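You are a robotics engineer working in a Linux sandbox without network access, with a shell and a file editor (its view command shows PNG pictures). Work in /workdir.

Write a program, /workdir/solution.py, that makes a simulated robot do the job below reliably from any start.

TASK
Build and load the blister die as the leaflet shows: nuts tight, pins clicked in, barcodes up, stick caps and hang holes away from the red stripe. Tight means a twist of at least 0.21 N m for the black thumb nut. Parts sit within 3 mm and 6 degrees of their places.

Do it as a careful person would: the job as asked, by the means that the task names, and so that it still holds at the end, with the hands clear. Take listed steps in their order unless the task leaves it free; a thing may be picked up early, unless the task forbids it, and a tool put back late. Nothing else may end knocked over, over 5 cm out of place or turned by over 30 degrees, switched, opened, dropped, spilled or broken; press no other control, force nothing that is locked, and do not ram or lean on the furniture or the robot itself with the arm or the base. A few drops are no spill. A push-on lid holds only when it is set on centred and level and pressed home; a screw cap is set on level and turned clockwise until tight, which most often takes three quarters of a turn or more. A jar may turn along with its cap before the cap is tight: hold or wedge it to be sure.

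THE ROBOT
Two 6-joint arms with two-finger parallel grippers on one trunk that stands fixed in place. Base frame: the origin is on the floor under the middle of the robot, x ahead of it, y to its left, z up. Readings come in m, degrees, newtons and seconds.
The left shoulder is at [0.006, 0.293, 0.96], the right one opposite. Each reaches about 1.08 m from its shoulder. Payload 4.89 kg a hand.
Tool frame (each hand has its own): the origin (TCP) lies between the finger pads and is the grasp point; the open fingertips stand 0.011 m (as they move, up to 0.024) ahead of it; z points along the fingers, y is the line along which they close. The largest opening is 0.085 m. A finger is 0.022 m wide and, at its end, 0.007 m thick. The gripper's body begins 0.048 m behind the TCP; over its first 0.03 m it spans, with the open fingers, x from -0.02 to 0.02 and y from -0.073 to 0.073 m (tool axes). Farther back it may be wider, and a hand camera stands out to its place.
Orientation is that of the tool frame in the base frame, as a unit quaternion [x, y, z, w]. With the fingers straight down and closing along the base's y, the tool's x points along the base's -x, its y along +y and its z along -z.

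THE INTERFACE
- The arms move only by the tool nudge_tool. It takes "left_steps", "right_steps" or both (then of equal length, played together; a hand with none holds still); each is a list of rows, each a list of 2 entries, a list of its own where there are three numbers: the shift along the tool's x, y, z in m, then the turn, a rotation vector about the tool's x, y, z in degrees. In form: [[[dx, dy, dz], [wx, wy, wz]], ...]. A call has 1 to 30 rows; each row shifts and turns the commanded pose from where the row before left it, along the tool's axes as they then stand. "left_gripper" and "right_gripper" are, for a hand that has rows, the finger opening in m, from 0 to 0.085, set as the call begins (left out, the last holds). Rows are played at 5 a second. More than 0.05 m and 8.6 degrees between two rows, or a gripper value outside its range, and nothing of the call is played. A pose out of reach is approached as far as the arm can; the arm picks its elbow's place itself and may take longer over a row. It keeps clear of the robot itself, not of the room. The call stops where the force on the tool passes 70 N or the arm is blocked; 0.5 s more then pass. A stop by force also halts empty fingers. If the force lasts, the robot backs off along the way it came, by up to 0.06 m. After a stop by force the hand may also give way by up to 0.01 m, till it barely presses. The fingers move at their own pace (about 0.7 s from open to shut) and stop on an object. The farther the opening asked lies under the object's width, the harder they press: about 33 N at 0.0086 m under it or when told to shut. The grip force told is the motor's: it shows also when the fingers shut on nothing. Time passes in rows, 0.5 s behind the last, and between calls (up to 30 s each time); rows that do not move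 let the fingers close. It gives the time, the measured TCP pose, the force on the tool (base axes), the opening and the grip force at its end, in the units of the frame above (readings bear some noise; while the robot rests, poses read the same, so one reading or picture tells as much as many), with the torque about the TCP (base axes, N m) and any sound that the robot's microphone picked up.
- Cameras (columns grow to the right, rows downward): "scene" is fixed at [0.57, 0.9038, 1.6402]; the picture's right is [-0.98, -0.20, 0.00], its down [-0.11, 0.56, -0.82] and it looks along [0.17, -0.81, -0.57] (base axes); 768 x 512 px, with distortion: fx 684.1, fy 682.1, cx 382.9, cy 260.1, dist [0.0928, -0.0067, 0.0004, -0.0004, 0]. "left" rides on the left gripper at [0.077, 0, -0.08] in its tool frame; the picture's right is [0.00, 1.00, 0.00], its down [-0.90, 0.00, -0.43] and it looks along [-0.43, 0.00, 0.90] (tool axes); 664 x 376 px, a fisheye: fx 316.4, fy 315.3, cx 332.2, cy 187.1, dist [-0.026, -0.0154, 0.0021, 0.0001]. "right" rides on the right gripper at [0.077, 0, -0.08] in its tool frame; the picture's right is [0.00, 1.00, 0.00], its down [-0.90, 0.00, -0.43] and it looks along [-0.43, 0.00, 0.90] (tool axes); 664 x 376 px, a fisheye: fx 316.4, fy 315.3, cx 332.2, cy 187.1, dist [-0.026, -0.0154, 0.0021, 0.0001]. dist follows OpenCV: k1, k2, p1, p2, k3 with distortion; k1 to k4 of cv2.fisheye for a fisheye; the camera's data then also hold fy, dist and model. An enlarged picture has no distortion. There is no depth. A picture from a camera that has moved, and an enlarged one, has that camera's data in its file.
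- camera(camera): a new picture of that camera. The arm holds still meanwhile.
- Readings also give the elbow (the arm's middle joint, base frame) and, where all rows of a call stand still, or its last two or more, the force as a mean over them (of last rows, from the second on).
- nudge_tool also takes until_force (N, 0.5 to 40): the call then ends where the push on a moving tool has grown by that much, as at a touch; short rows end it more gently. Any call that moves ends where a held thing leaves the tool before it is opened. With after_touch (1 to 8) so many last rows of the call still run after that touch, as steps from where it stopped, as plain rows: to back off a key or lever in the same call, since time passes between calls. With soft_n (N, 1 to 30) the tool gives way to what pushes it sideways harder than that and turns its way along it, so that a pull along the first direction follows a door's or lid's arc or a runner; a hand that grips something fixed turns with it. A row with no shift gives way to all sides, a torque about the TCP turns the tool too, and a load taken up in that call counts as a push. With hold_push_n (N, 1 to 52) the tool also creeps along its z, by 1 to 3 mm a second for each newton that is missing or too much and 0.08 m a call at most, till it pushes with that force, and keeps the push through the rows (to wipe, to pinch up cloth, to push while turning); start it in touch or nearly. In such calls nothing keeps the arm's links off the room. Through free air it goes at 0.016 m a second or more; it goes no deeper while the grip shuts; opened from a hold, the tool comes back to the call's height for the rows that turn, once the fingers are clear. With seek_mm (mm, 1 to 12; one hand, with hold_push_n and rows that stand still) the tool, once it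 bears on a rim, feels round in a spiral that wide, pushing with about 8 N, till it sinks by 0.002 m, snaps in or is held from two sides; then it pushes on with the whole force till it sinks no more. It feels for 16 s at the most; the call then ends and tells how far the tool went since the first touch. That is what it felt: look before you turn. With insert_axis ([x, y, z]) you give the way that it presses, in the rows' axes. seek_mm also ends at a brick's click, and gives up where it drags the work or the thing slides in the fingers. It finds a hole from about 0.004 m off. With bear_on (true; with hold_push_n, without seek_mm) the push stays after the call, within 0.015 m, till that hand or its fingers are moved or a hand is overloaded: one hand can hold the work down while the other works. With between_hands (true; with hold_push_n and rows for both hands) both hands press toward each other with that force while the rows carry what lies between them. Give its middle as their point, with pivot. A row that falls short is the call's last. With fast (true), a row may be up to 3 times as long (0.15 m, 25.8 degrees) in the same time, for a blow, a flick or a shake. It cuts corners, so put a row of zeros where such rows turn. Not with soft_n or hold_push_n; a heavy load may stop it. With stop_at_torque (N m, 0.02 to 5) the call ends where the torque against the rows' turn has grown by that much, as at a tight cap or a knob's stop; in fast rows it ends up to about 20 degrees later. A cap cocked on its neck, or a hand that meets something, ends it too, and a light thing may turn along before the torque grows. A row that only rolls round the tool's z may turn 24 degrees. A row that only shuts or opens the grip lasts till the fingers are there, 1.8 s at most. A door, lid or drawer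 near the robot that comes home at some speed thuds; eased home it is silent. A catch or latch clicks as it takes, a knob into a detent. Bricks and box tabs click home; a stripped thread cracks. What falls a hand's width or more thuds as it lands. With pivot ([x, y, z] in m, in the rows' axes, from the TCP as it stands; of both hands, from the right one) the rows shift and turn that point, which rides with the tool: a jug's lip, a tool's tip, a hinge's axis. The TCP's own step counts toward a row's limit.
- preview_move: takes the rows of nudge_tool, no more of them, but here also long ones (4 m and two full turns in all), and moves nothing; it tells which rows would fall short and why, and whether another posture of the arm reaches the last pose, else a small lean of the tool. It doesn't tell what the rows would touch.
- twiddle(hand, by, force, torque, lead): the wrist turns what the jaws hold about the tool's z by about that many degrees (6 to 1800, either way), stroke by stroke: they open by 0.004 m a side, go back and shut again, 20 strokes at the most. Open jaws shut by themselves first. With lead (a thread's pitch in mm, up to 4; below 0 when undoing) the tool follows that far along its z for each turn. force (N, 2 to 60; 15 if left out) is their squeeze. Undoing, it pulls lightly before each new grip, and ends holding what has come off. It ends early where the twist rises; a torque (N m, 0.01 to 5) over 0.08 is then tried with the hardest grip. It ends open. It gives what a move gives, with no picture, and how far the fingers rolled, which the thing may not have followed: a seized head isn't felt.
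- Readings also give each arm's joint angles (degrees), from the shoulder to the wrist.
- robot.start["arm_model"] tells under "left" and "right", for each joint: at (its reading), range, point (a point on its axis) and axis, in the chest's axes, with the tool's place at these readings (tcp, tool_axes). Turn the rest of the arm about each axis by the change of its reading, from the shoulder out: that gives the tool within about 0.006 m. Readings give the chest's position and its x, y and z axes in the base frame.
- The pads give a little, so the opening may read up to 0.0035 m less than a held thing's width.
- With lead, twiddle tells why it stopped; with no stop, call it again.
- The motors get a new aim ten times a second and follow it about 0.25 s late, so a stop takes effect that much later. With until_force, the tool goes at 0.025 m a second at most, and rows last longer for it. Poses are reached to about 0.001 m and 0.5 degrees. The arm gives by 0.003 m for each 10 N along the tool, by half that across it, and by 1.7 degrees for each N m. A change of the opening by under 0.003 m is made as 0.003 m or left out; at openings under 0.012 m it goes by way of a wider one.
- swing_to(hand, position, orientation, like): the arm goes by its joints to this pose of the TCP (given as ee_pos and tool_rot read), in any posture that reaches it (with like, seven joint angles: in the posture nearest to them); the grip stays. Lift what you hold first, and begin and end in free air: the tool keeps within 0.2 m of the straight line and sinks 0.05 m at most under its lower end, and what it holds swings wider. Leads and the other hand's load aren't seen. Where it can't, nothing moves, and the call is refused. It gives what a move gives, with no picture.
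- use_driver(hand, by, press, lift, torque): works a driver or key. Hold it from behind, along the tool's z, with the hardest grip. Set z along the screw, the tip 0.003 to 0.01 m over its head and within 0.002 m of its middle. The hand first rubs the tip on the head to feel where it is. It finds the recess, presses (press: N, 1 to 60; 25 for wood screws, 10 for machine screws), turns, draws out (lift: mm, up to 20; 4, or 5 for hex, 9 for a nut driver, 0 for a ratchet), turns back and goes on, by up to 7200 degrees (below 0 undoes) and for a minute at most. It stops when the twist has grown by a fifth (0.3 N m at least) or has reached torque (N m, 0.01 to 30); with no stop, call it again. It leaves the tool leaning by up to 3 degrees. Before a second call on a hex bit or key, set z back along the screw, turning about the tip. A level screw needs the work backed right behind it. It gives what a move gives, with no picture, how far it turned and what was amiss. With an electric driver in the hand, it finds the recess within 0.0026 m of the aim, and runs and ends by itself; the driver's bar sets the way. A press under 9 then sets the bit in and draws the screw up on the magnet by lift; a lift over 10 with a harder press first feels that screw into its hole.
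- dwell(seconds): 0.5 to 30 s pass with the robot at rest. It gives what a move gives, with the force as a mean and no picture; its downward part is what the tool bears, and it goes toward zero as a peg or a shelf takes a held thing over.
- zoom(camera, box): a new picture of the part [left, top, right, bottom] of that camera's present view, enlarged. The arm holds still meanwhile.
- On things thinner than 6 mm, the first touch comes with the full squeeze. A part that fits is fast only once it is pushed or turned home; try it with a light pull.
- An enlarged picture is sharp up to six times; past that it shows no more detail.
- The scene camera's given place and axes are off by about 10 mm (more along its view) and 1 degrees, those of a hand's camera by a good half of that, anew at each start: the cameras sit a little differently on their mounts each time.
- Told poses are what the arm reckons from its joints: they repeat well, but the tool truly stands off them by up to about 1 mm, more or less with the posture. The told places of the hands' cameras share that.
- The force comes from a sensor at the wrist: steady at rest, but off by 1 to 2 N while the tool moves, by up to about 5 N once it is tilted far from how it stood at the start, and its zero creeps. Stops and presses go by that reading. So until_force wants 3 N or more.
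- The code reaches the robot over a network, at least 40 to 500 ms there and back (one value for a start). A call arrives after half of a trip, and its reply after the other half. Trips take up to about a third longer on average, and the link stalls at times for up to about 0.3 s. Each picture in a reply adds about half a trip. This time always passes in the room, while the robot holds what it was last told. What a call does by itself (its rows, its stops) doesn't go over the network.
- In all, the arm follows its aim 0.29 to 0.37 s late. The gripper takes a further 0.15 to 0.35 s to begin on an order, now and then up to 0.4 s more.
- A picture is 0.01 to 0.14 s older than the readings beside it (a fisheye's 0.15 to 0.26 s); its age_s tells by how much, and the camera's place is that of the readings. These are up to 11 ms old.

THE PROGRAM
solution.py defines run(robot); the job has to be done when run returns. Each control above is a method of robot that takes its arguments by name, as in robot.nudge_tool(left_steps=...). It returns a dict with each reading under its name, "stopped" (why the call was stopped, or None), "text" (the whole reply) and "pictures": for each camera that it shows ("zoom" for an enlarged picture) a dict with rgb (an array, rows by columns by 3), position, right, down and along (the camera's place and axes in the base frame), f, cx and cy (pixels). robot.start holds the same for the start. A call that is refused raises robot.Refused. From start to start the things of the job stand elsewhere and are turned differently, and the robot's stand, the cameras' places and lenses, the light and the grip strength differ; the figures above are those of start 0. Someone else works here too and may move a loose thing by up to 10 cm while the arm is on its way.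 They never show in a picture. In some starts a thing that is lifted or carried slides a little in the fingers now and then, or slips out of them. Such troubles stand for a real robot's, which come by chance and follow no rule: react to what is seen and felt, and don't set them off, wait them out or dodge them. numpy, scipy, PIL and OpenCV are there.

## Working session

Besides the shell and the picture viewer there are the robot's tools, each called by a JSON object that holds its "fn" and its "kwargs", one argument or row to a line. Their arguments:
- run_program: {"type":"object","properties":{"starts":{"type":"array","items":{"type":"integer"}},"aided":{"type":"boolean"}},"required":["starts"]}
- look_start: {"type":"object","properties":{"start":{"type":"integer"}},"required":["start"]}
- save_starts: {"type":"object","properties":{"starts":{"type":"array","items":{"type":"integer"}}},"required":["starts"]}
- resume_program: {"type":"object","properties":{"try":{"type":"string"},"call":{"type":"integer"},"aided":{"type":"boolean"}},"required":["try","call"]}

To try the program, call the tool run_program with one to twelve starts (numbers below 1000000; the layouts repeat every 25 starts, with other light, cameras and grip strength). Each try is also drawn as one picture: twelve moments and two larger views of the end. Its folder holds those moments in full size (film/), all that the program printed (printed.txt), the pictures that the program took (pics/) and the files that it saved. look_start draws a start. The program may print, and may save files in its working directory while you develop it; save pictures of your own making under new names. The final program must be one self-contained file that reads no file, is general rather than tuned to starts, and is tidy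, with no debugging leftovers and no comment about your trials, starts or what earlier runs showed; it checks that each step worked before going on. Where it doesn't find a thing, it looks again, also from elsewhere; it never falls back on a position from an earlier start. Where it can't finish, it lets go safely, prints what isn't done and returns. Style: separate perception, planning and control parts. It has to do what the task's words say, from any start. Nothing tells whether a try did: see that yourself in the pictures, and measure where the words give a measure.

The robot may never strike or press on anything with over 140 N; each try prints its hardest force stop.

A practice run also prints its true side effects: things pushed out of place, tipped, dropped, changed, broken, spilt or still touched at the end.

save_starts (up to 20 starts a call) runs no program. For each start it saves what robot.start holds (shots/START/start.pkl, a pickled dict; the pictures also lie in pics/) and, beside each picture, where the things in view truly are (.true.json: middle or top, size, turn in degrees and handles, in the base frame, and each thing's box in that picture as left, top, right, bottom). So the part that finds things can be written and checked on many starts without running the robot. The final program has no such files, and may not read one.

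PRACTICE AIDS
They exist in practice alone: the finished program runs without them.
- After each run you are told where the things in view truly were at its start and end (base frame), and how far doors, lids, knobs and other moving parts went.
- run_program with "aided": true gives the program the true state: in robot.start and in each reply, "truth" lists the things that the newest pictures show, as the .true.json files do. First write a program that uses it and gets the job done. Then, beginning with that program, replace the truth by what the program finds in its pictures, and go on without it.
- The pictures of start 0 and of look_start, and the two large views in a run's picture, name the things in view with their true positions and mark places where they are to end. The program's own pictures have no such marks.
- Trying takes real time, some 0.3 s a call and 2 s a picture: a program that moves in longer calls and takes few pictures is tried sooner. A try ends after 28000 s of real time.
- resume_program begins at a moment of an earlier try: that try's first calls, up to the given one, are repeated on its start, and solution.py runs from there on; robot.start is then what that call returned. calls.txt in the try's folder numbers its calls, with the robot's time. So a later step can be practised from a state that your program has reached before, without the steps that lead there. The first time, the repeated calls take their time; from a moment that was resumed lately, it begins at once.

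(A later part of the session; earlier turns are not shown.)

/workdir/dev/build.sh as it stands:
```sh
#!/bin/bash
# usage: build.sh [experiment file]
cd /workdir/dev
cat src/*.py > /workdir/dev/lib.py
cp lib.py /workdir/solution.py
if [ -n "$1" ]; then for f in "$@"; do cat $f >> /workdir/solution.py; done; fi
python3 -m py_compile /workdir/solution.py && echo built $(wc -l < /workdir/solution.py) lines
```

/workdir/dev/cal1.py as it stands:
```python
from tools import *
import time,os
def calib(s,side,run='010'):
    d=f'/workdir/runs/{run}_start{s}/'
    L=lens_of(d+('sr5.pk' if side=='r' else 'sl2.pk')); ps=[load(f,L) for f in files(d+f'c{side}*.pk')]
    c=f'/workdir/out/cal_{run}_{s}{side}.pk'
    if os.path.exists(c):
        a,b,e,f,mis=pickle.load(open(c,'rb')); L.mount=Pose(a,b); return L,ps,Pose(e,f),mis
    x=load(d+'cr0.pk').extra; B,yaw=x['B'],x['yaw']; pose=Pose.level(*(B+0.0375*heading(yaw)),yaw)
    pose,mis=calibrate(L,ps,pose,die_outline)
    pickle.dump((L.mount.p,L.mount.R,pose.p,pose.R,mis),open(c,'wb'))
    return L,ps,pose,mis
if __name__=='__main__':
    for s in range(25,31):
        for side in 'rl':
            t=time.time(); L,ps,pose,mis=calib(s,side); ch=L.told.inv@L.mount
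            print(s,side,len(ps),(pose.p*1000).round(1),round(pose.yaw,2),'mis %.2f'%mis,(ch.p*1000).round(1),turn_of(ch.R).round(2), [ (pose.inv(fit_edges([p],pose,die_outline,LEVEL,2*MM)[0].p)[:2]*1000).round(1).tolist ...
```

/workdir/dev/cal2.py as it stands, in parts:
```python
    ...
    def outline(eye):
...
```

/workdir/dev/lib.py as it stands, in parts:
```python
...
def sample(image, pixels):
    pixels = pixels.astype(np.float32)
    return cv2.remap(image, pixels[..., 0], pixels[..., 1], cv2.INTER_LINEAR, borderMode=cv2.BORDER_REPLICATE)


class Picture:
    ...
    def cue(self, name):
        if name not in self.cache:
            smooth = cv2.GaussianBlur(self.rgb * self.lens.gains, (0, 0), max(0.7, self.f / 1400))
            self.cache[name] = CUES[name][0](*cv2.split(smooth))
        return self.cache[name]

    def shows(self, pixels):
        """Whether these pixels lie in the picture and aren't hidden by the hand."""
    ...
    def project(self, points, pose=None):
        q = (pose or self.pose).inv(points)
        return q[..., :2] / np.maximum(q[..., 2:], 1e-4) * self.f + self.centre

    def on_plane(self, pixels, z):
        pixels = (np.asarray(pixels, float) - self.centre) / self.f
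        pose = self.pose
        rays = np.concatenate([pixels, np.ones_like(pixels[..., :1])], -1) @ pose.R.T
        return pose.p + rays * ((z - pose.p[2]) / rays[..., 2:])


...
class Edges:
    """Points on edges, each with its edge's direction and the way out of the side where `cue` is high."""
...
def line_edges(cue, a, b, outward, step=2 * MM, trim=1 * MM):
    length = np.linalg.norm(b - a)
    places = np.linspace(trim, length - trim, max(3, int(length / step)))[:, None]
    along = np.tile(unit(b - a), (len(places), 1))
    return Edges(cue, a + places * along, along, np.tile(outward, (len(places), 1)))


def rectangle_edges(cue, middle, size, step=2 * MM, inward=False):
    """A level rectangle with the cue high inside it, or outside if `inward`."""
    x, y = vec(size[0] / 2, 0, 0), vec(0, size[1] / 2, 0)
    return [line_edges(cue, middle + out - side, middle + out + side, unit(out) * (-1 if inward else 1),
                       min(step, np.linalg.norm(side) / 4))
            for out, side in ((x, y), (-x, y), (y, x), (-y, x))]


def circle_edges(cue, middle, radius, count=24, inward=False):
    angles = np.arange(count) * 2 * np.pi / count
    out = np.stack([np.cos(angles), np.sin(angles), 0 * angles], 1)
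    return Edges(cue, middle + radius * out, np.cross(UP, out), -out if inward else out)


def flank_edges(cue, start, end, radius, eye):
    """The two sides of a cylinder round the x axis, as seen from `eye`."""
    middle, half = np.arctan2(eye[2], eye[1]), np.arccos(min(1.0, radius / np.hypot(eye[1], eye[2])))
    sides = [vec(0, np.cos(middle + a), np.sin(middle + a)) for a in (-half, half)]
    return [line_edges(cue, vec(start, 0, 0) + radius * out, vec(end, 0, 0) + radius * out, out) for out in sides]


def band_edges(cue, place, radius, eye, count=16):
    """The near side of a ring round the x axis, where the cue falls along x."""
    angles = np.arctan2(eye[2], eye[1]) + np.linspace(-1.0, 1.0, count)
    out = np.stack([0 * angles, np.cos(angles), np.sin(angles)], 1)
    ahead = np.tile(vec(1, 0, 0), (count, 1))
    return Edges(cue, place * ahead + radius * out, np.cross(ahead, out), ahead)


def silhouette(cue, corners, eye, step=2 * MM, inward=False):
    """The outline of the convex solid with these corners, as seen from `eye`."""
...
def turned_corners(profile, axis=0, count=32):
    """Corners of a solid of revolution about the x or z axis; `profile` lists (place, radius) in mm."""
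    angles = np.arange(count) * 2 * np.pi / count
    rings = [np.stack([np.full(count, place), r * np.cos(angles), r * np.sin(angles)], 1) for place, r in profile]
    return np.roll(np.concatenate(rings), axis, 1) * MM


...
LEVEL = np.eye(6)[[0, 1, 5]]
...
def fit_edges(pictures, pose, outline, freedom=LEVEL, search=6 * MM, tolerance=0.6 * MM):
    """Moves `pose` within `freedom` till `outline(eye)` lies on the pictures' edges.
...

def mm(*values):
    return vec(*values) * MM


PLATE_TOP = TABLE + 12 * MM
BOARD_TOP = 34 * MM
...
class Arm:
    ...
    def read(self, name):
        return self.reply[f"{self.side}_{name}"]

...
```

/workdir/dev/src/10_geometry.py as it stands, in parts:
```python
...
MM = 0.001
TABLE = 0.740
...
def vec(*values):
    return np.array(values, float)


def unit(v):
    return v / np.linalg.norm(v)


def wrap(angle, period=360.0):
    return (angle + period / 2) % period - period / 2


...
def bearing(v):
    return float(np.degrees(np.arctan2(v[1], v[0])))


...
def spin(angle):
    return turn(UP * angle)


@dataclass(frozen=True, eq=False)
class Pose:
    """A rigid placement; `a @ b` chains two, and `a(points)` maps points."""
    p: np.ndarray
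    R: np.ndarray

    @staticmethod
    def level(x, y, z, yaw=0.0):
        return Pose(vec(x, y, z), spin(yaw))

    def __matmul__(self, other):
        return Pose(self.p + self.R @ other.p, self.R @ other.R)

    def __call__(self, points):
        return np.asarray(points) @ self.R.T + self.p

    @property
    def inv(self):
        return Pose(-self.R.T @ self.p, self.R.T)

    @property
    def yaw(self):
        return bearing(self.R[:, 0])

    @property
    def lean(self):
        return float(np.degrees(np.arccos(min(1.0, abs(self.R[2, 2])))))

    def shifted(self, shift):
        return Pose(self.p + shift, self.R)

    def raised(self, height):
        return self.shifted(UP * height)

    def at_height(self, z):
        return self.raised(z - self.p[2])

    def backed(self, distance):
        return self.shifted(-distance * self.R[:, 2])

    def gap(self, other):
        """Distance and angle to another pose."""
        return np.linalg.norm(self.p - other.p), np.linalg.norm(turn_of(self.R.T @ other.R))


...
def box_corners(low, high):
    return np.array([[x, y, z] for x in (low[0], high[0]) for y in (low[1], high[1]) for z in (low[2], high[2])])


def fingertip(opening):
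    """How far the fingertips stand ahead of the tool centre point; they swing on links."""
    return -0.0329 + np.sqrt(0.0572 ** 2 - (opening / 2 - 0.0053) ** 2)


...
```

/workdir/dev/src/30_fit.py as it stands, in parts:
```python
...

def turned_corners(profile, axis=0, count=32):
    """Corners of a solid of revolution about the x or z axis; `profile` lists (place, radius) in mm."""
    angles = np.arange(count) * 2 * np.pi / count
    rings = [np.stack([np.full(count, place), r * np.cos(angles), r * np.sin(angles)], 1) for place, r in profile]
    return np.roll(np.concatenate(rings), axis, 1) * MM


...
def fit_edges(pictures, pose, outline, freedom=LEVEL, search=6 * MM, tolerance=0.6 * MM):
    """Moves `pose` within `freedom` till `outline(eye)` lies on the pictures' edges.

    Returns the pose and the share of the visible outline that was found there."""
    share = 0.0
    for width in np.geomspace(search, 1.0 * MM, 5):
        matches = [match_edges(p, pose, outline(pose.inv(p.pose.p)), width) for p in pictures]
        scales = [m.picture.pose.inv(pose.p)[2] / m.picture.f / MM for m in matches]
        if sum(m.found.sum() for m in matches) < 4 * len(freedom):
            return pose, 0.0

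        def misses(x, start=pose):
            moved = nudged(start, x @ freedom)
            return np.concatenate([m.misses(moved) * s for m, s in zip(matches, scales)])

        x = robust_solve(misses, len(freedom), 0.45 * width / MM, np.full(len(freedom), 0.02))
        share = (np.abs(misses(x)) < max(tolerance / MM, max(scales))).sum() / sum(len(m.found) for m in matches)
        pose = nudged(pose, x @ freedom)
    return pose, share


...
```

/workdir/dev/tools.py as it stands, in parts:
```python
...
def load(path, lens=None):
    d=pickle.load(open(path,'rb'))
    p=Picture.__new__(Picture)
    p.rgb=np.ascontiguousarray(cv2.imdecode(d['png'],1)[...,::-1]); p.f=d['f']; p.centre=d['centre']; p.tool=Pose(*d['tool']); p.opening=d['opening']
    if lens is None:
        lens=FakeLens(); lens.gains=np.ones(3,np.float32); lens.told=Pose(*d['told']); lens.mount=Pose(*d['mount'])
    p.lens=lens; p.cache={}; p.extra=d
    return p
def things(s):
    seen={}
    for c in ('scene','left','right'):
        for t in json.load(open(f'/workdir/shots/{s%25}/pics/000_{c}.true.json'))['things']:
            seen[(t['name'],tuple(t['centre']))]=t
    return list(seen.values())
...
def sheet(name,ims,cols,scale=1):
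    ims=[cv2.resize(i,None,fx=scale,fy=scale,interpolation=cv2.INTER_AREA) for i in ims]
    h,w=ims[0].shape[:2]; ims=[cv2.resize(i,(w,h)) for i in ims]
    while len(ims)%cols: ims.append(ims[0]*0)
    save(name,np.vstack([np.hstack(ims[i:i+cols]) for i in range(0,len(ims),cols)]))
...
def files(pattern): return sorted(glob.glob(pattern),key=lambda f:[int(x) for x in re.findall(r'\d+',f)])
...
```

View /workdir/out/a.png

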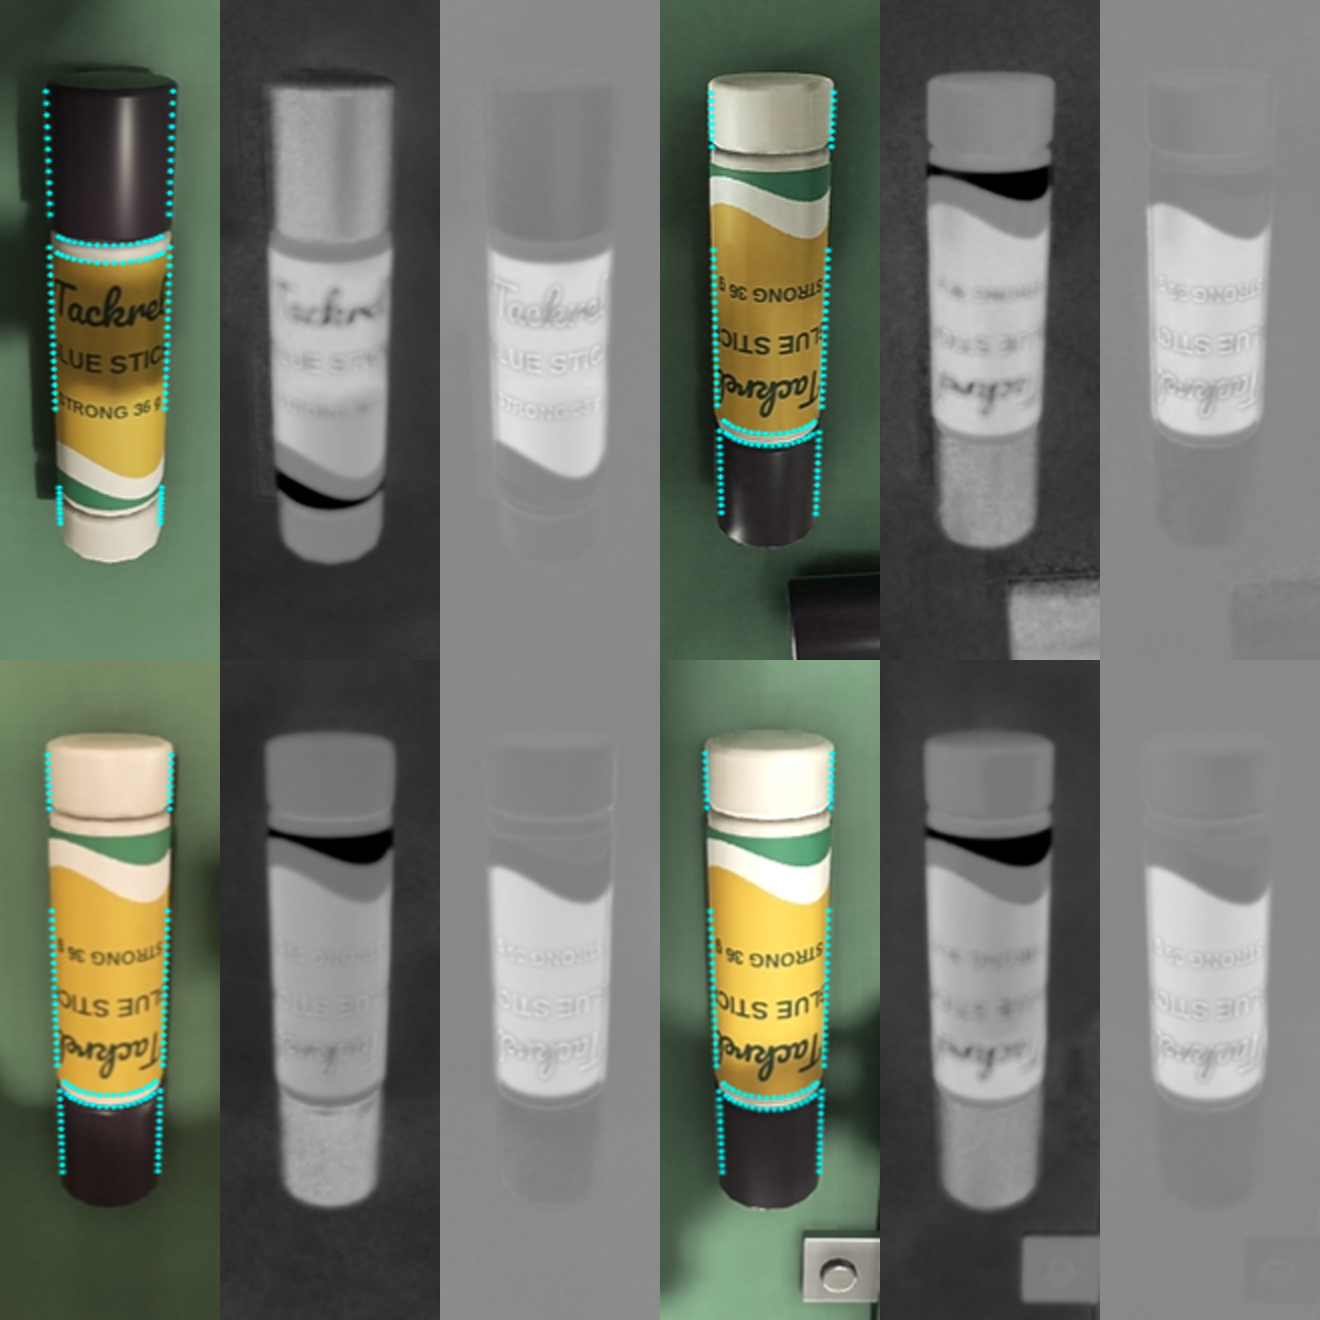

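```bash
cd /workdir/dev; python3 - <<'E'
p='src/10_geometry.py'; s=open(p).read()
s=s.replace('''def unit(v):''','''def mm(*values):
    return vec(*values) * MM


def unit(v):''')
s=s.replace('''def fingertip(opening):''','''@dataclass(frozen=True, eq=False)
class Solid:
    """A body made of boxes, each with its middle, its axes and its half sizes."""
    middles: np.ndarray
    axes: np.ndarray
    halves: np.ndarray

    @staticmethod
    def of(*boxes):
        """From boxes that are given by their low and high corners."""
        low, high = np.moveaxis(np.array(boxes, float).reshape(-1, 2, 3), 1, 0)
        return Solid((low + high) / 2, np.tile(np.eye(3), (len(low), 1, 1)), np.abs(high - low) / 2)

    @staticmethod
    def union(solids):
        solids = [Solid.of(), *solids]
        return Solid(*(np.concatenate([getattr(s, name) for s in solids]) for name in ("middles", "axes", "halves")))

    def at(self, pose):
        return Solid(pose(self.middles), pose.R @ self.axes, self.halves)

    def distance(self, points):
        """How far each point lies outside the body."""
        local = np.einsum("bij,...bi->...bj", self.axes, np.asarray(points)[..., None, :] - self.middles)
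        return (np.abs(local) - self.halves).max(-1).min(-1, initial=1.0)

    def clearance(self, other):
        """The gap to another body by separating axes; negative where they overlap."""
        apart = other.middles[None] - self.middles[:, None]
        spans = [np.einsum("bij,bj->bi", np.abs(s.axes), s.halves) for s in (self, other)]
        rough = (np.abs(apart) - spans[0][:, None] - spans[1][None]).max(-1)
        a, b = np.nonzero(rough < 0.03)
        mine, theirs = self.axes[a].swapaxes(1, 2), other.axes[b].swapaxes(1, 2)
        crossed = np.cross(mine[:, :, None], theirs[:, None]).reshape(-1, 9, 3)
        crossed /= np.maximum(np.linalg.norm(crossed, axis=2, keepdims=True), 1e-6)
        ways = np.concatenate([mine, theirs, crossed], 1)
        gaps = (np.abs(ways @ apart[a, b][..., None]) - np.abs(ways @ self.axes[a]) @ self.halves[a][..., None]
                - np.abs(ways @ other.axes[b]) @ other.halves[b][..., None])[..., 0]
        gaps[np.linalg.norm(ways, axis=2) < 0.5] = -1.0
        return float(gaps.max(1, initial=-1.0).min(initial=0.03))


def fingertip(opening):''')
open(p,'w').write(s)
E
cat > src/35_parts.py <<'E'

# ----------------------------------------------------------------------------
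# Perception: what the die and its parts look like
#
# The die's origin lies on the base plate, midway between the studs; its x axis points away from the red stripe,
# and so does each part's in the finished die. Flat parts have their origin in the middle of the top face, round
# ones on their axis. A pin's x axis runs from the shank to the tip, its origin is at the shoulder.
# ----------------------------------------------------------------------------

PLATE_TOP = TABLE + 12 * MM
STUDS = [mm(0, -104, 0), mm(0, 104, 0)]
NESTS = [mm(0, -35.8, 0), mm(0, 35.8, 0)]
PIN_HOLES = [mm(81.8, -35.8, 0), mm(81.8, 35.8, 0), mm(45, 0, 0),
             mm(-45, -71.6, 0), mm(-45, 0, 0), mm(-45, 71.6, 0)]
RACK_HOLES = [mm(-155.55, y, 0) for y in range(-90, 91, 36)]

PIN_HEAD = turned_corners([(0, 5.9), (12.5, 5.9), (18.8, 3.2)])
PIN_SHANK = turned_corners([(-8, 1.6), (-6, 2.7), (0, 2.7)])
NUT_BODY = turned_corners([(-14.5, 13.7), (0, 13.7)], axis=2)


def die_outline(eye):
    plate = rectangle_edges("red", mm(5.7, 0, -0.6), mm(180, 236), 5 * MM)
    holes = [circle_edges("light", hole, 3.25 * MM, 12, inward=True) for hole in RACK_HOLES]
    rack = [line_edges("red", mm(-175.5, -109, 0), mm(-175.5, 109, 0), vec(-1, 0, 0), 5 * MM)] * int(eye[0] > -0.17)
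    return rectangle_edges("red", mm(-77.5, 0, 0.45), mm(6.4, 119.5)) + plate[:1] + plate[2:] + holes + rack


def board_outline(eye):
    edges = rectangle_edges("red", mm(-79, 0, 0), mm(5.9, 120.2), 4 * MM)
    for nest in NESTS:
        edges += rectangle_edges("red", nest, mm(134.4, 50.7), 4 * MM)
    edges += [circle_edges("light", hole, 4.3 * MM, 16, inward=True) for hole in STUDS]
    return edges + [circle_edges("light", hole, 3.05 * MM, 8, inward=True) for hole in PIN_HOLES]


def riser_outline(eye):
    return ([silhouette("red", box_corners(mm(-75, -12.2, -24), mm(75, 12.2, 0)), eye, 4 * MM)]
            + [circle_edges("light", mm(x, 0, 0), 4.3 * MM, 20, inward=True) for x in (-55, 0, 55)])


def nut_outline(eye):
    return [circle_edges("yellow", mm(0, 0, 0), 6.1 * MM, 32), silhouette("red", NUT_BODY, eye, 4 * MM)]


def pin_outline(eye):
    shank = silhouette("red", PIN_SHANK, eye, 1 * MM)
    bare = shank.points[:, 0] < min(-1.0 * MM, -5.9 * MM * eye[0] / np.hypot(eye[1], eye[2]))
    return [silhouette("yellow", PIN_HEAD, eye, 1 * MM),
            Edges("red", shank.points[bare], shank.along[bare], shank.outward[bare])]


def blister_outline(eye):
    return rectangle_edges("white", mm(0, 0, 0), mm(134, 50), 3 * MM)


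def stick_outline(eye):
    return (flank_edges("yellow", -19 * MM, 20 * MM, 12.5 * MM, eye)
            + flank_edges("red", 26 * MM, 51 * MM, 11.6 * MM, eye)
            + flank_edges("white", -51 * MM, -39 * MM, 12.3 * MM, eye)
            + [band_edges("yellow", 20.7 * MM, 12.4 * MM, eye), band_edges("light", 24 * MM, 11.8 * MM, eye)])


def card_outline(eye):
    edge = rectangle_edges("white", mm(0, 0, 0), mm(150.5, 58.5), 3 * MM)
    band = rectangle_edges("yellow", mm(50.4, 0, 0), mm(18, 56), 2 * MM)
    return edge + band[:2]


def round_solid(low, high, radius):
    """An upright cylinder, made of three boxes."""
    slat = Solid.of((vec(-0.87 * radius, -radius / 2, low), vec(0.87 * radius, radius / 2, high)))
    return Solid.union(slat.at(Pose.level(0, 0, 0, yaw)) for yaw in (0, 60, 120))


@dataclass(frozen=True)
class Patch:
    """The patch of colour that gives a part away: its middle, length and width, and the way it runs."""
    colour: str
    middle: tuple
    length: float
    width: float
    yaw: float = 0.0


@dataclass(frozen=True, eq=False)
class Kind:
    name: str
    count: int
    outline: object
    solid: Solid
    height: float               # of the origin over the table, as the part is laid out
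    period: float               # the turn after which it looks the same
    patch: Patch = None
    small: bool = False


DIE = Kind("base plate", 1, die_outline, Solid.union(
    [Solid.of((mm(-84.5, -118, -12), mm(96, 118, 0)), (mm(-12, -137, -12), mm(12, 137, -4)),
              (mm(-176, -109.5, -12), mm(-135.5, 109.5, 0)))]
    + [Solid.of((at + mm(-4, -4, 0), at + mm(4, 4, 45)), (at + mm(-59, -4, 0), at + mm(59, 4, 9))) for at in STUDS]),
    12 * MM, 360, Patch("red", (-77.5, 0, 0), 120, 6, 90))
BOARD = Kind("nest board", 1, board_outline, Solid.of(
    (mm(-84, -118, -10), mm(96, -53.8, 0)), (mm(-84, -17.8, -10), mm(96, 17.8, 0)),
    (mm(-84, 53.8, -10), mm(96, 118, 0)), (mm(-84, -118, -10), mm(-60, 118, 0)), (mm(60, -118, -10), mm(96, 118, 0))),
    30 * MM, 360, Patch("red", (-79, 0, 0), 120, 6, 90))
RISER = Kind("riser bar", 2, riser_outline, Solid.of((mm(-75, -12, -24), mm(75, 12, 0))),
             24 * MM, 180, Patch("brown", (0, 0, -6), 150, 30))
CARD = Kind("card", 2, card_outline, Solid.of((mm(-75, -29, -1), mm(75, 29, 0))),
            18.7 * MM, 360, Patch("yellow", (50.4, 0, 0), 58, 18, 90))
BLISTER = Kind("blister", 2, blister_outline, Solid.of(
    (mm(-67, -25, -1), mm(67, 25, 0)), (mm(-58, -17, -31), mm(58, 17, 0))), 31 * MM, 180)
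STICK = Kind("glue stick", 2, stick_outline, Solid.of((mm(-52.5, -12, -12), mm(52.5, 12, 12))),
             12 * MM, 360, Patch("yellow", (-3, 0, 7), 47, 24))
NUT = Kind("thumb nut", 2, nut_outline, round_solid(-16 * MM, 0.0, 14 * MM),
           16 * MM, 0, Patch("yellow", (0, 0, 0), 11, 11), small=True)
PIN = Kind("guide pin", 6, pin_outline, Solid.of(
    (mm(0, -6, -6), mm(13, 6, 6)), (mm(13, -4.5, -4.5), mm(19, 4.5, 4.5)), (mm(-8, -3, -3), mm(0, 3, 3))),
    6 * MM, 360, Patch("yellow", (8.5, 0, 0), 18, 11), small=True)
LOOSE_KINDS = [BOARD, RISER, CARD, STICK, BLISTER, NUT, PIN]
E
cat > src/40_find.py <<'E'

# ----------------------------------------------------------------------------
# Perception: finding parts in a picture
# ----------------------------------------------------------------------------

COLOURS = {
    "red": lambda red, yellow: red > 0.26,
    "brown": lambda red, yellow: (red > 0.065) & (red < 0.3) & (yellow < 0.2),
    "yellow": lambda red, yellow: (yellow > 0.3) & (red < 0.24),
}
GOOD_SHARE = 0.62


def colour_patches(picture, colour):
    """The pixels of each patch of one colour."""
    if colour + " patches" not in picture.cache:
        mask = COLOURS[colour](picture.cue("red"), picture.cue("yellow")).astype(np.uint8)
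        mask = cv2.morphologyEx(mask, cv2.MORPH_CLOSE, np.ones((3, 3), np.uint8))
        labels, _ = ndimage.label(ndimage.binary_fill_holes(mask) if colour != "red" else mask)
        patches = [np.argwhere(labels[box] == k)[:, ::-1] + (box[1].start, box[0].start)
                   for k, box in enumerate(ndimage.find_objects(labels), 1)]
        picture.cache[colour + " patches"] = [p[::1 + len(p) // 2000] for p in patches if len(p) > 20]
    return picture.cache[colour + " patches"]


def patch_guesses(picture, kind, z):
    """For each patch that may be the kind's, the poses at height `z` that would put it there."""
    patch = kind.patch
    for pixels in colour_patches(picture, patch.colour):
        points = picture.on_plane(pixels, z + patch.middle[2] * MM)
        spread, axes = np.linalg.eigh(np.cov(points[:, :2].T))
        width, length = np.sqrt(12 * np.maximum(spread, 0)) / MM
        if 0.6 < length / patch.length < 1.45 and 0.5 < width / patch.width < 1.8:
            yaws = {0: [0], 180: [0], 360: [0, 180]}[kind.period] + ([60, 120, 240, 300] if kind is PIN else [])
            yield [Pose(points.mean(0), spin(bearing(axes[:, 1]) - patch.yaw + yaw))
                   @ Pose.level(*-mm(*patch.middle)) for yaw in yaws]


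def rectangle_guesses(picture, kind, z, cell=2 * MM, half=170):
    """Places where a pale rectangle of the kind's size may lie, from a top view that is turned step by step."""
    middle = picture.on_plane(picture.centre + vec(0, -60), z)
    a, b = np.rint(kind.solid.halves[0, :2] / cell).astype(int)
    grid = np.stack([*np.mgrid[-half:half, -half:half], np.zeros((2 * half, 2 * half))], -1) * cell
    pixels = picture.project(middle + grid)
    view = sample(cv2.blur(picture.cue("white"), (3, 3)), pixels)
    peaks = []
    for yaw in range(0, 180, 3):
        turned = cv2.warpAffine(view, cv2.getRotationMatrix2D((half, half), -yaw, 1), view.shape)
        rise = [np.tanh(12 * np.gradient(turned, axis=axis)) for axis in (0, 1)]
        ends, sides = cv2.blur(rise[0], (2 * b, 1)), cv2.blur(rise[1], (1, 2 * a))
        edges = np.stack([np.roll(ends, a, 0), -np.roll(ends, -a, 0), np.roll(sides, b, 1), -np.roll(sides, -b, 1)])
        score = edges.mean(0) + 0.5 * edges.min(0)
        for i, j in np.argwhere((score > 0.55) & (score == cv2.dilate(score, np.ones((15, 15))))):
            peaks.append((score[i, j], Pose(middle, spin(yaw)) @ Pose.level(*grid[i, j])))
    kept = []
    for _, pose in sorted(peaks, key=lambda peak: -peak[0]):
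        if all(pose.gap(other)[0] > 30 * MM for other in kept):
            kept.append(pose)
    return [[pose] for pose in kept[:6]]


def in_sight(picture, kind, pose):
    """The share of a part's outline that lies in the picture and isn't hidden by the hand."""
    points = np.concatenate([edges.points for edges in kind.outline(pose.inv(picture.pose.p))])
    return picture.shows(picture.project(pose(points))).mean()


def fit_part(pictures, kind, pose, search=6 * MM, freedom=LEVEL):
    """Fits a part near `pose`; returns its pose and how well it fits, from 0 to 1."""
    if kind.period == 0:
        freedom = freedom[freedom[:, 5] == 0]
    pose, share = fit_edges(pictures, pose, kind.outline, freedom, search)
    return pose, share * min(1.0, max(in_sight(picture, kind, pose) for picture in pictures) / 0.55)


def find_parts(picture, kind, z, allowed):
    """The poses and fits of all parts of a kind that lie level at height `z` and at `allowed` places."""
    found = []
    for guesses in (patch_guesses if kind.patch else rectangle_guesses)(picture, kind, z):
        if allowed(guesses[0].p):
            fits = [fit_part([picture], kind, guess, (3 if kind.small else 8) * MM) for guess in guesses]
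            pose, share = max(fits, key=lambda fit: fit[1])
            if share > GOOD_SHARE:
                found.append((pose, share))
    return found
E
./build.sh; cat > ev1.py <<'E'
from cal1 import *
KN={'nest board':BOARD,'riser bar':RISER,'trial blister':BLISTER,'trial glue stick':STICK,'trial card':CARD,'guide pin':PIN,'black thumb nut':NUT}
import collections
def truth_of(s):
    out=[]
    for t in things(s):
        k=KN[t['name']]; out.append((k,Pose.level(*t['centre'][:2],TABLE+k.height,t['yaw']+(0 if k is PIN else 90))))
    return out
if __name__=='__main__':
  lib.GOOD_SHARE=0.35
  stat=collections.defaultdict(list); tt=collections.Counter()
  for s in range(25,31):
    T=truth_of(s)
    for side,pat in (('r','sr*'),('l','sl*'),('r','h_*')):
        L,_,die,_=calib(s,side)
        def allowed(p): q=die.inv(p); return -0.25<q[0]<0.21 and -0.65<q[1]<0.55
        for f in files(f'/workdir/runs/010_start{s}/{pat}.pk'):
            p=load(f,L)
            for k in LOOSE_KINDS:
                t0=time.time(); F=find_parts(p,k,TABLE+k.height,allowed); tt[k.name]+=time.time()-t0; tt['n']+=1/7
                mine=[P for kk,P in T if kk is k]; hit=set()
                for pose,sh in F:
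                    d=[np.linalg.norm(pose.p-P.p) for P in mine]; i=int(np.argmin(d)) if d else -1
                    if d and d[i]<0.012:
                        hit.add(i); dy=wrap(pose.yaw-mine[i].yaw,k.period) if k.period else 0
                        stat[k.name,'true'].append(sh)
                        if abs(dy)>12 and abs(abs(dy)-90)>12: print('yaw',f[14:],k.name,round(dy),round(sh,2))
                    elif k is NUT and sh>0.6: stat[k.name,'other'].append(sh)
                    else:
                        stat[k.name,'false'].append(sh)
                        if sh>0.58: print('false',f[14:],k.name,pose.p,round(sh,2))
                for i,P in enumerate(mine):
                    if i not in hit and in_sight(p,k,P)>0.97 and np.linalg.norm(P.p-p.pose.p)<0.5: print('miss',f[14:],k.name,P.p,p.project(P.p).round()); stat[k.name,'miss'].append(0)
  for k in sorted(stat): print(k,len(stat[k]),np.percentile(stat[k],[0,5,25,50,100]).round(2))
  print({k:round(v/tt['n'],2) for k,v in tt.items()})
E
time python3 ev1.py 2>&1 | tail -80
```

```text
built 797 lines
miss 010_start26/sl0.pk guide pin [ 0.7   -0.032  0.746] [154. 319.]
false 010_start26/sl1.pk thumb nut [ 0.912  -0.0232  0.756 ] 0.59
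yaw 010_start26/sl2.pk guide pin 166 0.64
miss 010_start26/sl2.pk guide pin [ 0.807 -0.006  0.746] [175. 265.]
false 010_start26/h_bar0.pk blister [0.8351 0.1228 0.771 ] 0.77
false 010_start26/h_blister10.pk blister [ 0.6946 -0.4936  0.771 ] 0.65
false 010_start26/h_blister10.pk blister [ 0.6946 -0.4005  0.771 ] 0.61
false 010_start26/h_card11.pk blister [ 0.9471 -0.3745  0.771 ] 0.64
yaw 010_start27/sr1.pk guide pin 174 0.59
false 010_start27/sr2.pk blister [ 0.9624 -0.6169  0.771 ] 0.61
false 010_start27/sr3.pk guide pin [ 1.0127 -0.584   0.746 ] 0.6
false 010_start27/sr4.pk blister [0.7654 0.0438 0.771 ] 0.67
miss 010_start27/sr4.pk thumb nut [ 0.711 -0.105  0.756] [372. 338.]
false 010_start27/h_board0.pk blister [0.8134 0.0749 0.771 ] 0.62
miss 010_start27/h_bar1.pk riser bar [0.627 0.047 0.764] [510. 263.]
false 010_start27/h_pin3.pk blister [0.7663 0.0444 0.771 ] 0.73
false 010_start27/h_pin3.pk blister [0.6176 0.0113 0.771 ] 0.66
false 010_start27/h_blister11.pk blister [ 0.8681 -0.4365  0.771 ] 0.64
false 010_start27/h_blister12.pk blister [ 0.7035 -0.4153  0.771 ] 0.68
false 010_start28/sr1.pk blister [ 0.6582 -0.1535  0.771 ] 0.73
false 010_start28/sr2.pk blister [ 0.7869 -0.2568  0.771 ] 0.65
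false 010_start28/sr2.pk blister [ 0.8413 -0.5325  0.771 ] 0.62
false 010_start28/sr2.pk blister [ 0.787  -0.1672  0.771 ] 0.68
yaw 010_start28/sr2.pk guide pin -55 0.43
miss 010_start28/sr2.pk guide pin [ 0.755 -0.216  0.746] [525. 371.]
false 010_start28/sr4.pk thumb nut [ 0.6429 -0.227   0.756 ] 0.6
yaw 010_start28/sr4.pk guide pin 167 0.68
miss 010_start28/sr4.pk guide pin [ 0.643 -0.018  0.746] [465. 261.]
false 010_start28/sr5.pk blister [0.9209 0.0776 0.771 ] 0.61
false 010_start28/sr5.pk guide pin [ 0.8985 -0.5284  0.746 ] 0.66
yaw 010_start28/sr5.pk guide pin 168 0.65
yaw 010_start28/h_bar0.pk guide pin 166 0.66
false 010_start28/h_bar3.pk blister [0.8353 0.0775 0.771 ] 0.63
yaw 010_start28/h_stick10.pk guide pin -41 0.51
false 010_start28/h_card11.pk guide pin [ 0.9661 -0.3219  0.746 ] 0.59
miss 010_start28/h_card11.pk guide pin [ 0.96  -0.31   0.746] [522. 354.]
false 010_start28/h_blister12.pk blister [ 0.9122 -0.4069  0.771 ] 0.67
false 010_start29/sr0.pk blister [ 0.8979 -0.5067  0.771 ] 0.63
false 010_start29/sr0.pk blister [ 0.8266 -0.3564  0.771 ] 0.68
false 010_start29/sr1.pk blister [ 0.8694 -0.6229  0.771 ] 0.63
false 010_start29/sr2.pk blister [ 0.7384 -0.3039  0.771 ] 0.59
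false 010_start29/sr2.pk blister [ 0.7383 -0.2143  0.771 ] 0.6
false 010_start29/sr2.pk guide pin [ 0.9272 -0.61    0.746 ] 0.61
false 010_start29/sr3.pk guide pin [ 0.7779 -0.4725  0.746 ] 0.74
false 010_start29/sr4.pk blister [ 0.7388 -0.2905  0.771 ] 0.58
yaw 010_start29/sr4.pk guide pin -171 0.61
false 010_start29/sr5.pk blister [0.892  0.1269 0.771 ] 0.59
miss 010_start29/sr5.pk thumb nut [ 0.707 -0.143  0.756] [395. 151.]
false 010_start29/sl0.pk blister [0.8445 0.0033 0.771 ] 0.63
miss 010_start29/h_board2.pk nest board [0.869 0.079 0.77 ] [331. 274.]
yaw 010_start29/h_pin6.pk guide pin 180 0.74
miss 010_start29/h_card11.pk card [ 0.896  -0.499   0.7587] [329. 320.]
false 010_start29/h_card11.pk blister [ 0.8761 -0.6127  0.771 ] 0.62
false 010_start29/h_stick14.pk blister [ 0.8754 -0.6413  0.771 ] 0.65
false 010_start30/sr0.pk guide pin [ 0.9465 -0.29    0.746 ] 0.62
false 010_start30/sr3.pk guide pin [ 0.9965 -0.5831  0.746 ] 0.61
yaw 010_start30/sr4.pk guide pin 77 0.59
miss 010_start30/sl2.pk thumb nut [0.704 0.03  0.756] [206. 141.]
yaw 010_start30/h_pin10.pk guide pin -157 0.54
('blister', 'false') 169 [0.35 0.38 0.43 0.5  0.77]
('blister', 'true') 71 [0.35 0.61 0.98 1.   1.  ]
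('card', 'false') 3 [0.36 0.36 0.36 0.36 0.5 ]
('card', 'miss') 1 [0. 0. 0. 0. 0.]
('card', 'true') 70 [0.39 0.59 0.93 1.   1.  ]
('glue stick', 'false') 14 [0.35 0.36 0.36 0.37 0.47]
('glue stick', 'true') 59 [0.5  0.62 0.73 0.8  1.  ]
('guide pin', 'false') 28 [0.36 0.36 0.4  0.49 0.74]
('guide pin', 'miss') 6 [0. 0. 0. 0. 0.]
('guide pin', 'true') 269 [0.43 0.58 0.74 0.83 1.  ]
('nest board', 'false') 1 [0.39 0.39 0.39 0.39 0.39]
('nest board', 'miss') 1 [0. 0. 0. 0. 0.]
('nest board', 'true') 28 [0.52 0.56 0.79 0.96 1.  ]
('riser bar', 'false') 15 [0.36 0.38 0.42 0.46 0.52]
('riser bar', 'miss') 4 [0. 0. 0. 0. 0.]
('riser bar', 'true') 55 [0.46 0.49 0.7  0.81 1.  ]
('thumb nut', 'false') 70 [0.35 0.36 0.39 0.43 0.6 ]
('thumb nut', 'miss') 4 [0. 0. 0. 0. 0.]
('thumb nut', 'other') 8 [0.61 0.61 0.64 0.66 0.67]
('thumb nut', 'true') 45 [0.36 0.41 0.48 0.53 0.76]
{'nest board': 0.05, 'n': 1.0, 'riser bar': 0.02, 'card': 0.04, 'glue stick': 0.03, 'blister': 0.17, 'thumb nut': 0.01, 'guide pin': 0.1}
real	1m6.695s
user	1m7.828s
sys	0m3.295s
```

```bash
cd /workdir/dev; cat > t.py <<'E'
from ev1 import *
ims=[]
def show(f,side,k,c,size=70):
    s=int(re.findall(r'start(\d+)',f)[0]); L=calib(s,side)[0]; p=load('/workdir/runs/'+f,L)
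    P=min([P for kk,P in truth_of(s) if kk is k],key=lambda P:np.linalg.norm(P.p[:2]-c)); P,sh=fit_part([p],k,P,3*MM); u,v=p.project(P.p); print(f,round(sh,2))
    for im in [p.rgb]+[cv2.cvtColor(np.clip(128+p.cue(c)*g,0,255).astype(np.uint8),cv2.COLOR_GRAY2RGB) for c,g in (('red',600),('yellow',200))]:
        im=cv2.resize(cv2.getRectSubPix(im,(size,size),(float(u),float(v))),(250,250),interpolation=cv2.INTER_CUBIC)
        if len(ims)%3!=0:
          for e in k.outline(P.inv(p.pose.p)):
            for q in (p.project(P(e.points))-(u,v))*250/size+124.5: cv2.circle(im,tuple((q*16).astype(int)),12,(0,255,255),-1,cv2.LINE_AA,4)
        ims.append(im)
show('010_start27/sr4.pk','r',NUT,(0.711,-0.105)); show('010_start29/sr5.pk','r',NUT,(0.711,-0.143)); show('010_start30/sl2.pk','l',NUT,(0.7,0.03)); show('010_start25/sr5.pk','r',NUT,(0.8,0))
show('010_start28/h_nut6.pk','r',NUT,(0.8,0),130); show('010_start26/h_nut7.pk','r',NUT,(0.8,0),130)
show('010_start27/h_bar1.pk','r',RISER,(0.627,0.047),420); show('010_start29/h_board2.pk','r',BOARD,(0.8,0),660); show('010_start29/h_card11.pk','r',CARD,(0.896,-0.499),500); show('010_start26/sl0.pk','l',PIN,(0.7,-0.032),50)
sheet('a.png',ims,6)
E
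python3 t.py
```

```text
010_start27/sr4.pk 0.49
010_start29/sr5.pk 0.53
010_start30/sl2.pk 0.36
010_start25/sr5.pk 0.46
010_start28/h_nut6.pk 0.34
010_start26/h_nut7.pk 0.46
010_start27/h_bar1.pk 0.93
010_start29/h_board2.pk 1.0
010_start29/h_card11.pk 1.0
010_start26/sl0.pk 0.41
```

View /workdir/out/a.png

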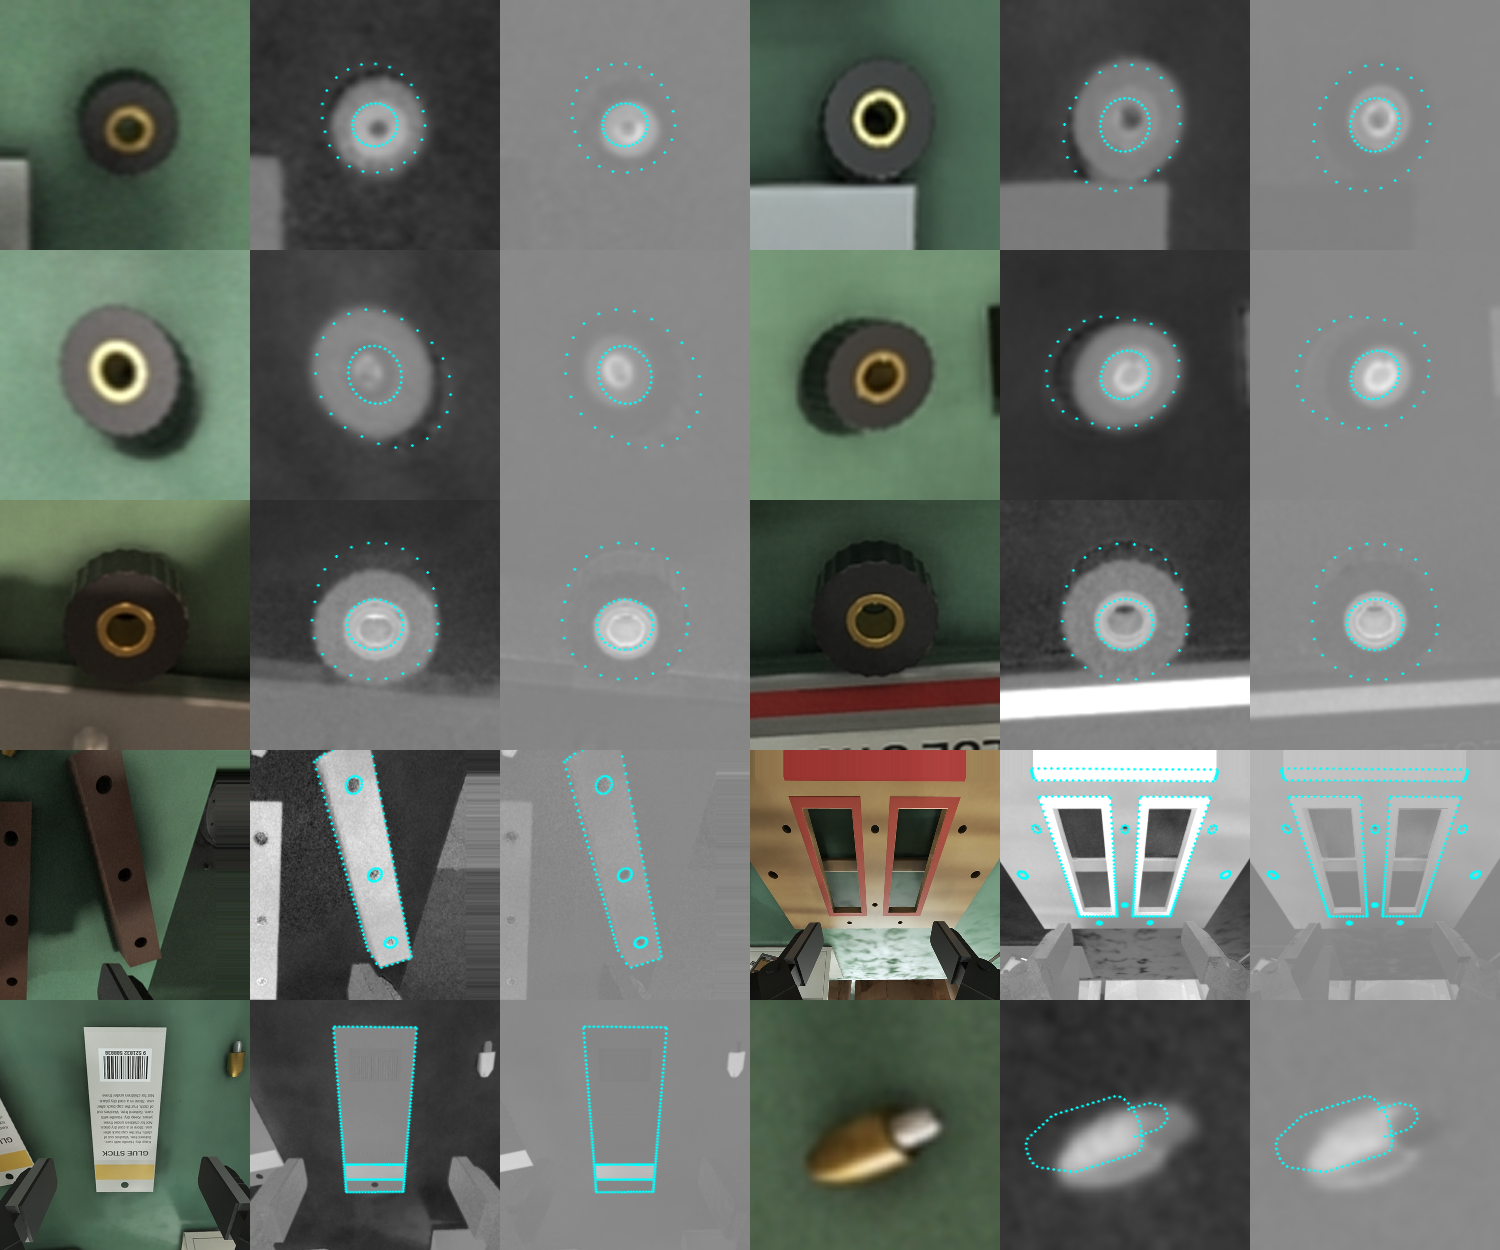

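```bash
cd /workdir/dev; python3 - <<'E'
p='src/35_parts.py'; s=open(p).read()
s=s.replace('''    return [circle_edges("yellow", mm(0, 0, 0), 6.1 * MM, 32), silhouette("red", NUT_BODY, eye, 4 * MM)]''',
'''    return [circle_edges("light", mm(0, 0, 0), 6.2 * MM, 32), circle_edges("red", mm(0, 0, 0), 13.8 * MM, 32)]''')
s=s.replace('''NUT_BODY = turned_corners([(-14.5, 13.7), (0, 13.7)], axis=2)
''','')
s=s.replace('''    return [silhouette("yellow", PIN_HEAD, eye, 1 * MM),
''','''    return [silhouette("yellow", PIN_HEAD, eye, 1.7 * MM), silhouette("red", PIN_HEAD, eye, 1.9 * MM),
''')
s=s.replace('''    return rectangle_edges("white", mm(0, 0, 0), mm(134, 50), 3 * MM)''','''    return (rectangle_edges("white", mm(0, 0, 0), mm(134, 50), 4 * MM)
            + rectangle_edges("red", mm(0, 0, 0), mm(134.4, 50.4), 8 * MM))''')
open(p,'w').write(s)
p='src/30_fit.py'; s=open(p).read()
s=s.replace('max(tolerance / MM, max(scales))','max(tolerance / MM, 1.3 * max(scales))')
s=s.replace('''def turned_corners(profile, axis=0, count=32):
    """Corners of a solid of revolution about the x or z axis; `profile` lists (place, radius) in mm."""''','''def turned_corners(profile, count=32):
    """Corners of a solid of revolution about the x axis; `profile` lists (place, radius) in mm."""''').replace('np.roll(np.concatenate(rings), axis, 1) * MM','np.concatenate(rings) * MM')
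open(p,'w').write(s)
p='src/40_find.py'; s=open(p).read()
a=s.index('COLOURS = {'); b=s.index('def patch_guesses')
s=s[:a]+'''# Each colour: its masks from the red and yellow cues, a loose one and a strict one.
COLOURS = {
    "red": lambda red, yellow: [red > 0.26],
    "brown": lambda red, yellow: [(red > least) & (red < 0.3) & (yellow < 0.17) for least in (0.05, 0.09)],
    "yellow": lambda red, yellow: [(yellow > least) & (red < 0.24) for least in (0.17, 0.32)],
}
GOOD_SHARE = 0.62


def colour_patches(picture, colour):
    """The pixels of each patch of one colour."""
    key = colour + " patches"
    if key not in picture.cache:
        picture.cache[key] = []
        for mask in COLOURS[colour](picture.cue("red"), picture.cue("yellow")):
            labels, _ = ndimage.label(cv2.morphologyEx(mask.astype(np.uint8), cv2.MORPH_CLOSE, np.ones((3, 3))))
            for label, box in enumerate(ndimage.find_objects(labels), 1):
                pixels = np.argwhere(labels[box] == label)[:, ::-1] + (box[1].start, box[0].start)
                if len(pixels) > 20:
                    picture.cache[key].append(pixels[::1 + len(pixels) // 2000])
    return picture.cache[key]


'''+s[b:]
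s=s.replace('''        if allowed(guesses[0].p):
''','''        if allowed(guesses[0].p) and all(pose.gap(guess)[0] > 7 * MM for pose, _ in found for guess in guesses):
''')
s=s.replace("0.6 < length / patch.length < 1.45","0.6 < length / patch.length < 1.6")
open(p,'w').write(s)
E
./build.sh; sed -i 's/if sh>0.58: print/if sh>0.62: print/; s/if abs(dy)>12 and/if sh>0.6 and abs(dy)>12 and/' ev1.py; python3 ev1.py 2>&1 | tail -80
```

```text
built 800 lines
false 010_start25/sr5.pk guide pin [1.0138 0.152  0.746 ] 0.73
yaw 010_start25/h_bar1.pk guide pin -178 0.75
miss 010_start25/h_nut3.pk riser bar [0.777 0.095 0.764] [402. 541.]
false 010_start26/sr2.pk guide pin [ 0.7566 -0.2147  0.746 ] 0.64
false 010_start26/sr4.pk guide pin [ 0.7626 -0.2196  0.746 ] 0.65
false 010_start26/sr5.pk guide pin [0.7194 0.1023 0.746 ] 0.7
false 010_start26/sl0.pk guide pin [0.7248 0.0318 0.746 ] 0.67
miss 010_start26/sl0.pk guide pin [0.724 0.019 0.746] [208. 343.]
yaw 010_start26/sl2.pk guide pin 167 0.69
false 010_start26/h_card11.pk blister [ 0.9471 -0.3745  0.771 ] 0.64
yaw 010_start27/sr1.pk guide pin 177 0.75
false 010_start27/sl2.pk guide pin [ 0.7059 -0.1093  0.746 ] 0.62
miss 010_start27/h_bar1.pk riser bar [0.627 0.047 0.764] [510. 263.]
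miss 010_start27/h_bar1.pk riser bar [0.7   0.08  0.764] [319. 339.]
yaw 010_start27/h_pin4.pk guide pin 176 0.67
false 010_start27/h_blister11.pk blister [ 0.868  -0.4365  0.771 ] 0.63
yaw 010_start28/sr0.pk guide pin 161 0.66
yaw 010_start28/sr4.pk guide pin 164 0.69
yaw 010_start28/sr5.pk guide pin 168 0.71
miss 010_start28/h_bar0.pk riser bar [0.691 0.172 0.764] [329. 334.]
yaw 010_start28/h_bar0.pk guide pin 167 0.66
miss 010_start28/h_bar3.pk riser bar [0.755 0.044 0.764] [325. 331.]
false 010_start29/sr0.pk blister [ 0.8969 -0.5067  0.771 ] 0.64
false 010_start29/sr0.pk blister [ 0.8266 -0.3565  0.771 ] 0.66
false 010_start29/sr1.pk blister [ 0.8694 -0.623   0.771 ] 0.63
false 010_start29/sr3.pk guide pin [ 0.7778 -0.4726  0.746 ] 0.78
yaw 010_start29/sr4.pk guide pin -179 0.84
false 010_start29/sl0.pk guide pin [ 0.7368 -0.0361  0.746 ] 0.67
miss 010_start29/sl0.pk guide pin [ 0.733 -0.048  0.746] [150. 350.]
false 010_start29/sl2.pk guide pin [ 0.8928 -0.1259  0.746 ] 0.68
false 010_start29/h_bar0.pk riser bar [0.7169 0.1899 0.764 ] 0.7
false 010_start29/h_bar0.pk riser bar [0.7169 0.1899 0.764 ] 0.7
miss 010_start29/h_bar0.pk riser bar [0.722 0.136 0.764] [339. 323.]
miss 010_start29/h_board2.pk nest board [0.869 0.079 0.77 ] [331. 274.]
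yaw 010_start29/h_pin6.pk guide pin -180 0.82
false 010_start30/sr3.pk guide pin [ 0.9966 -0.5827  0.746 ] 0.65
false 010_start30/sr5.pk guide pin [0.8146 0.1169 0.746 ] 0.68
miss 010_start30/sl1.pk riser bar [ 0.903 -0.083  0.764] [ 82. 181.]
('blister', 'false') 125 [0.35 0.36 0.39 0.46 0.66]
('blister', 'true') 71 [0.44 0.63 0.91 1.   1.  ]
('card', 'false') 13 [0.35 0.35 0.38 0.4  0.56]
('card', 'true') 80 [0.39 0.51 1.   1.   1.  ]
('glue stick', 'false') 60 [0.35 0.36 0.38 0.4  0.61]
('glue stick', 'true') 67 [0.47 0.59 0.76 0.82 1.  ]
('guide pin', 'false') 119 [0.35 0.36 0.4  0.48 0.78]
('guide pin', 'miss') 2 [0. 0. 0. 0. 0.]
('guide pin', 'true') 278 [0.45 0.65 0.79 0.85 1.  ]
('nest board', 'false') 3 [0.35 0.35 0.35 0.36 0.4 ]
('nest board', 'miss') 1 [0. 0. 0. 0. 0.]
('nest board', 'true') 28 [0.52 0.56 0.79 0.99 1.  ]
('riser bar', 'false') 23 [0.36 0.42 0.44 0.47 0.7 ]
('riser bar', 'miss') 7 [0. 0. 0. 0. 0.]
('riser bar', 'true') 66 [0.4  0.49 0.77 0.96 1.  ]
('thumb nut', 'false') 32 [0.36 0.36 0.36 0.41 0.48]
('thumb nut', 'other') 38 [0.73 0.78 0.88 0.91 1.  ]
('thumb nut', 'true') 52 [0.37 0.64 0.86 0.92 1.  ]
{'nest board': 0.05, 'n': 1.0, 'riser bar': 0.02, 'card': 0.05, 'glue stick': 0.04, 'blister': 0.17, 'thumb nut': 0.02, 'guide pin': 0.17}
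```

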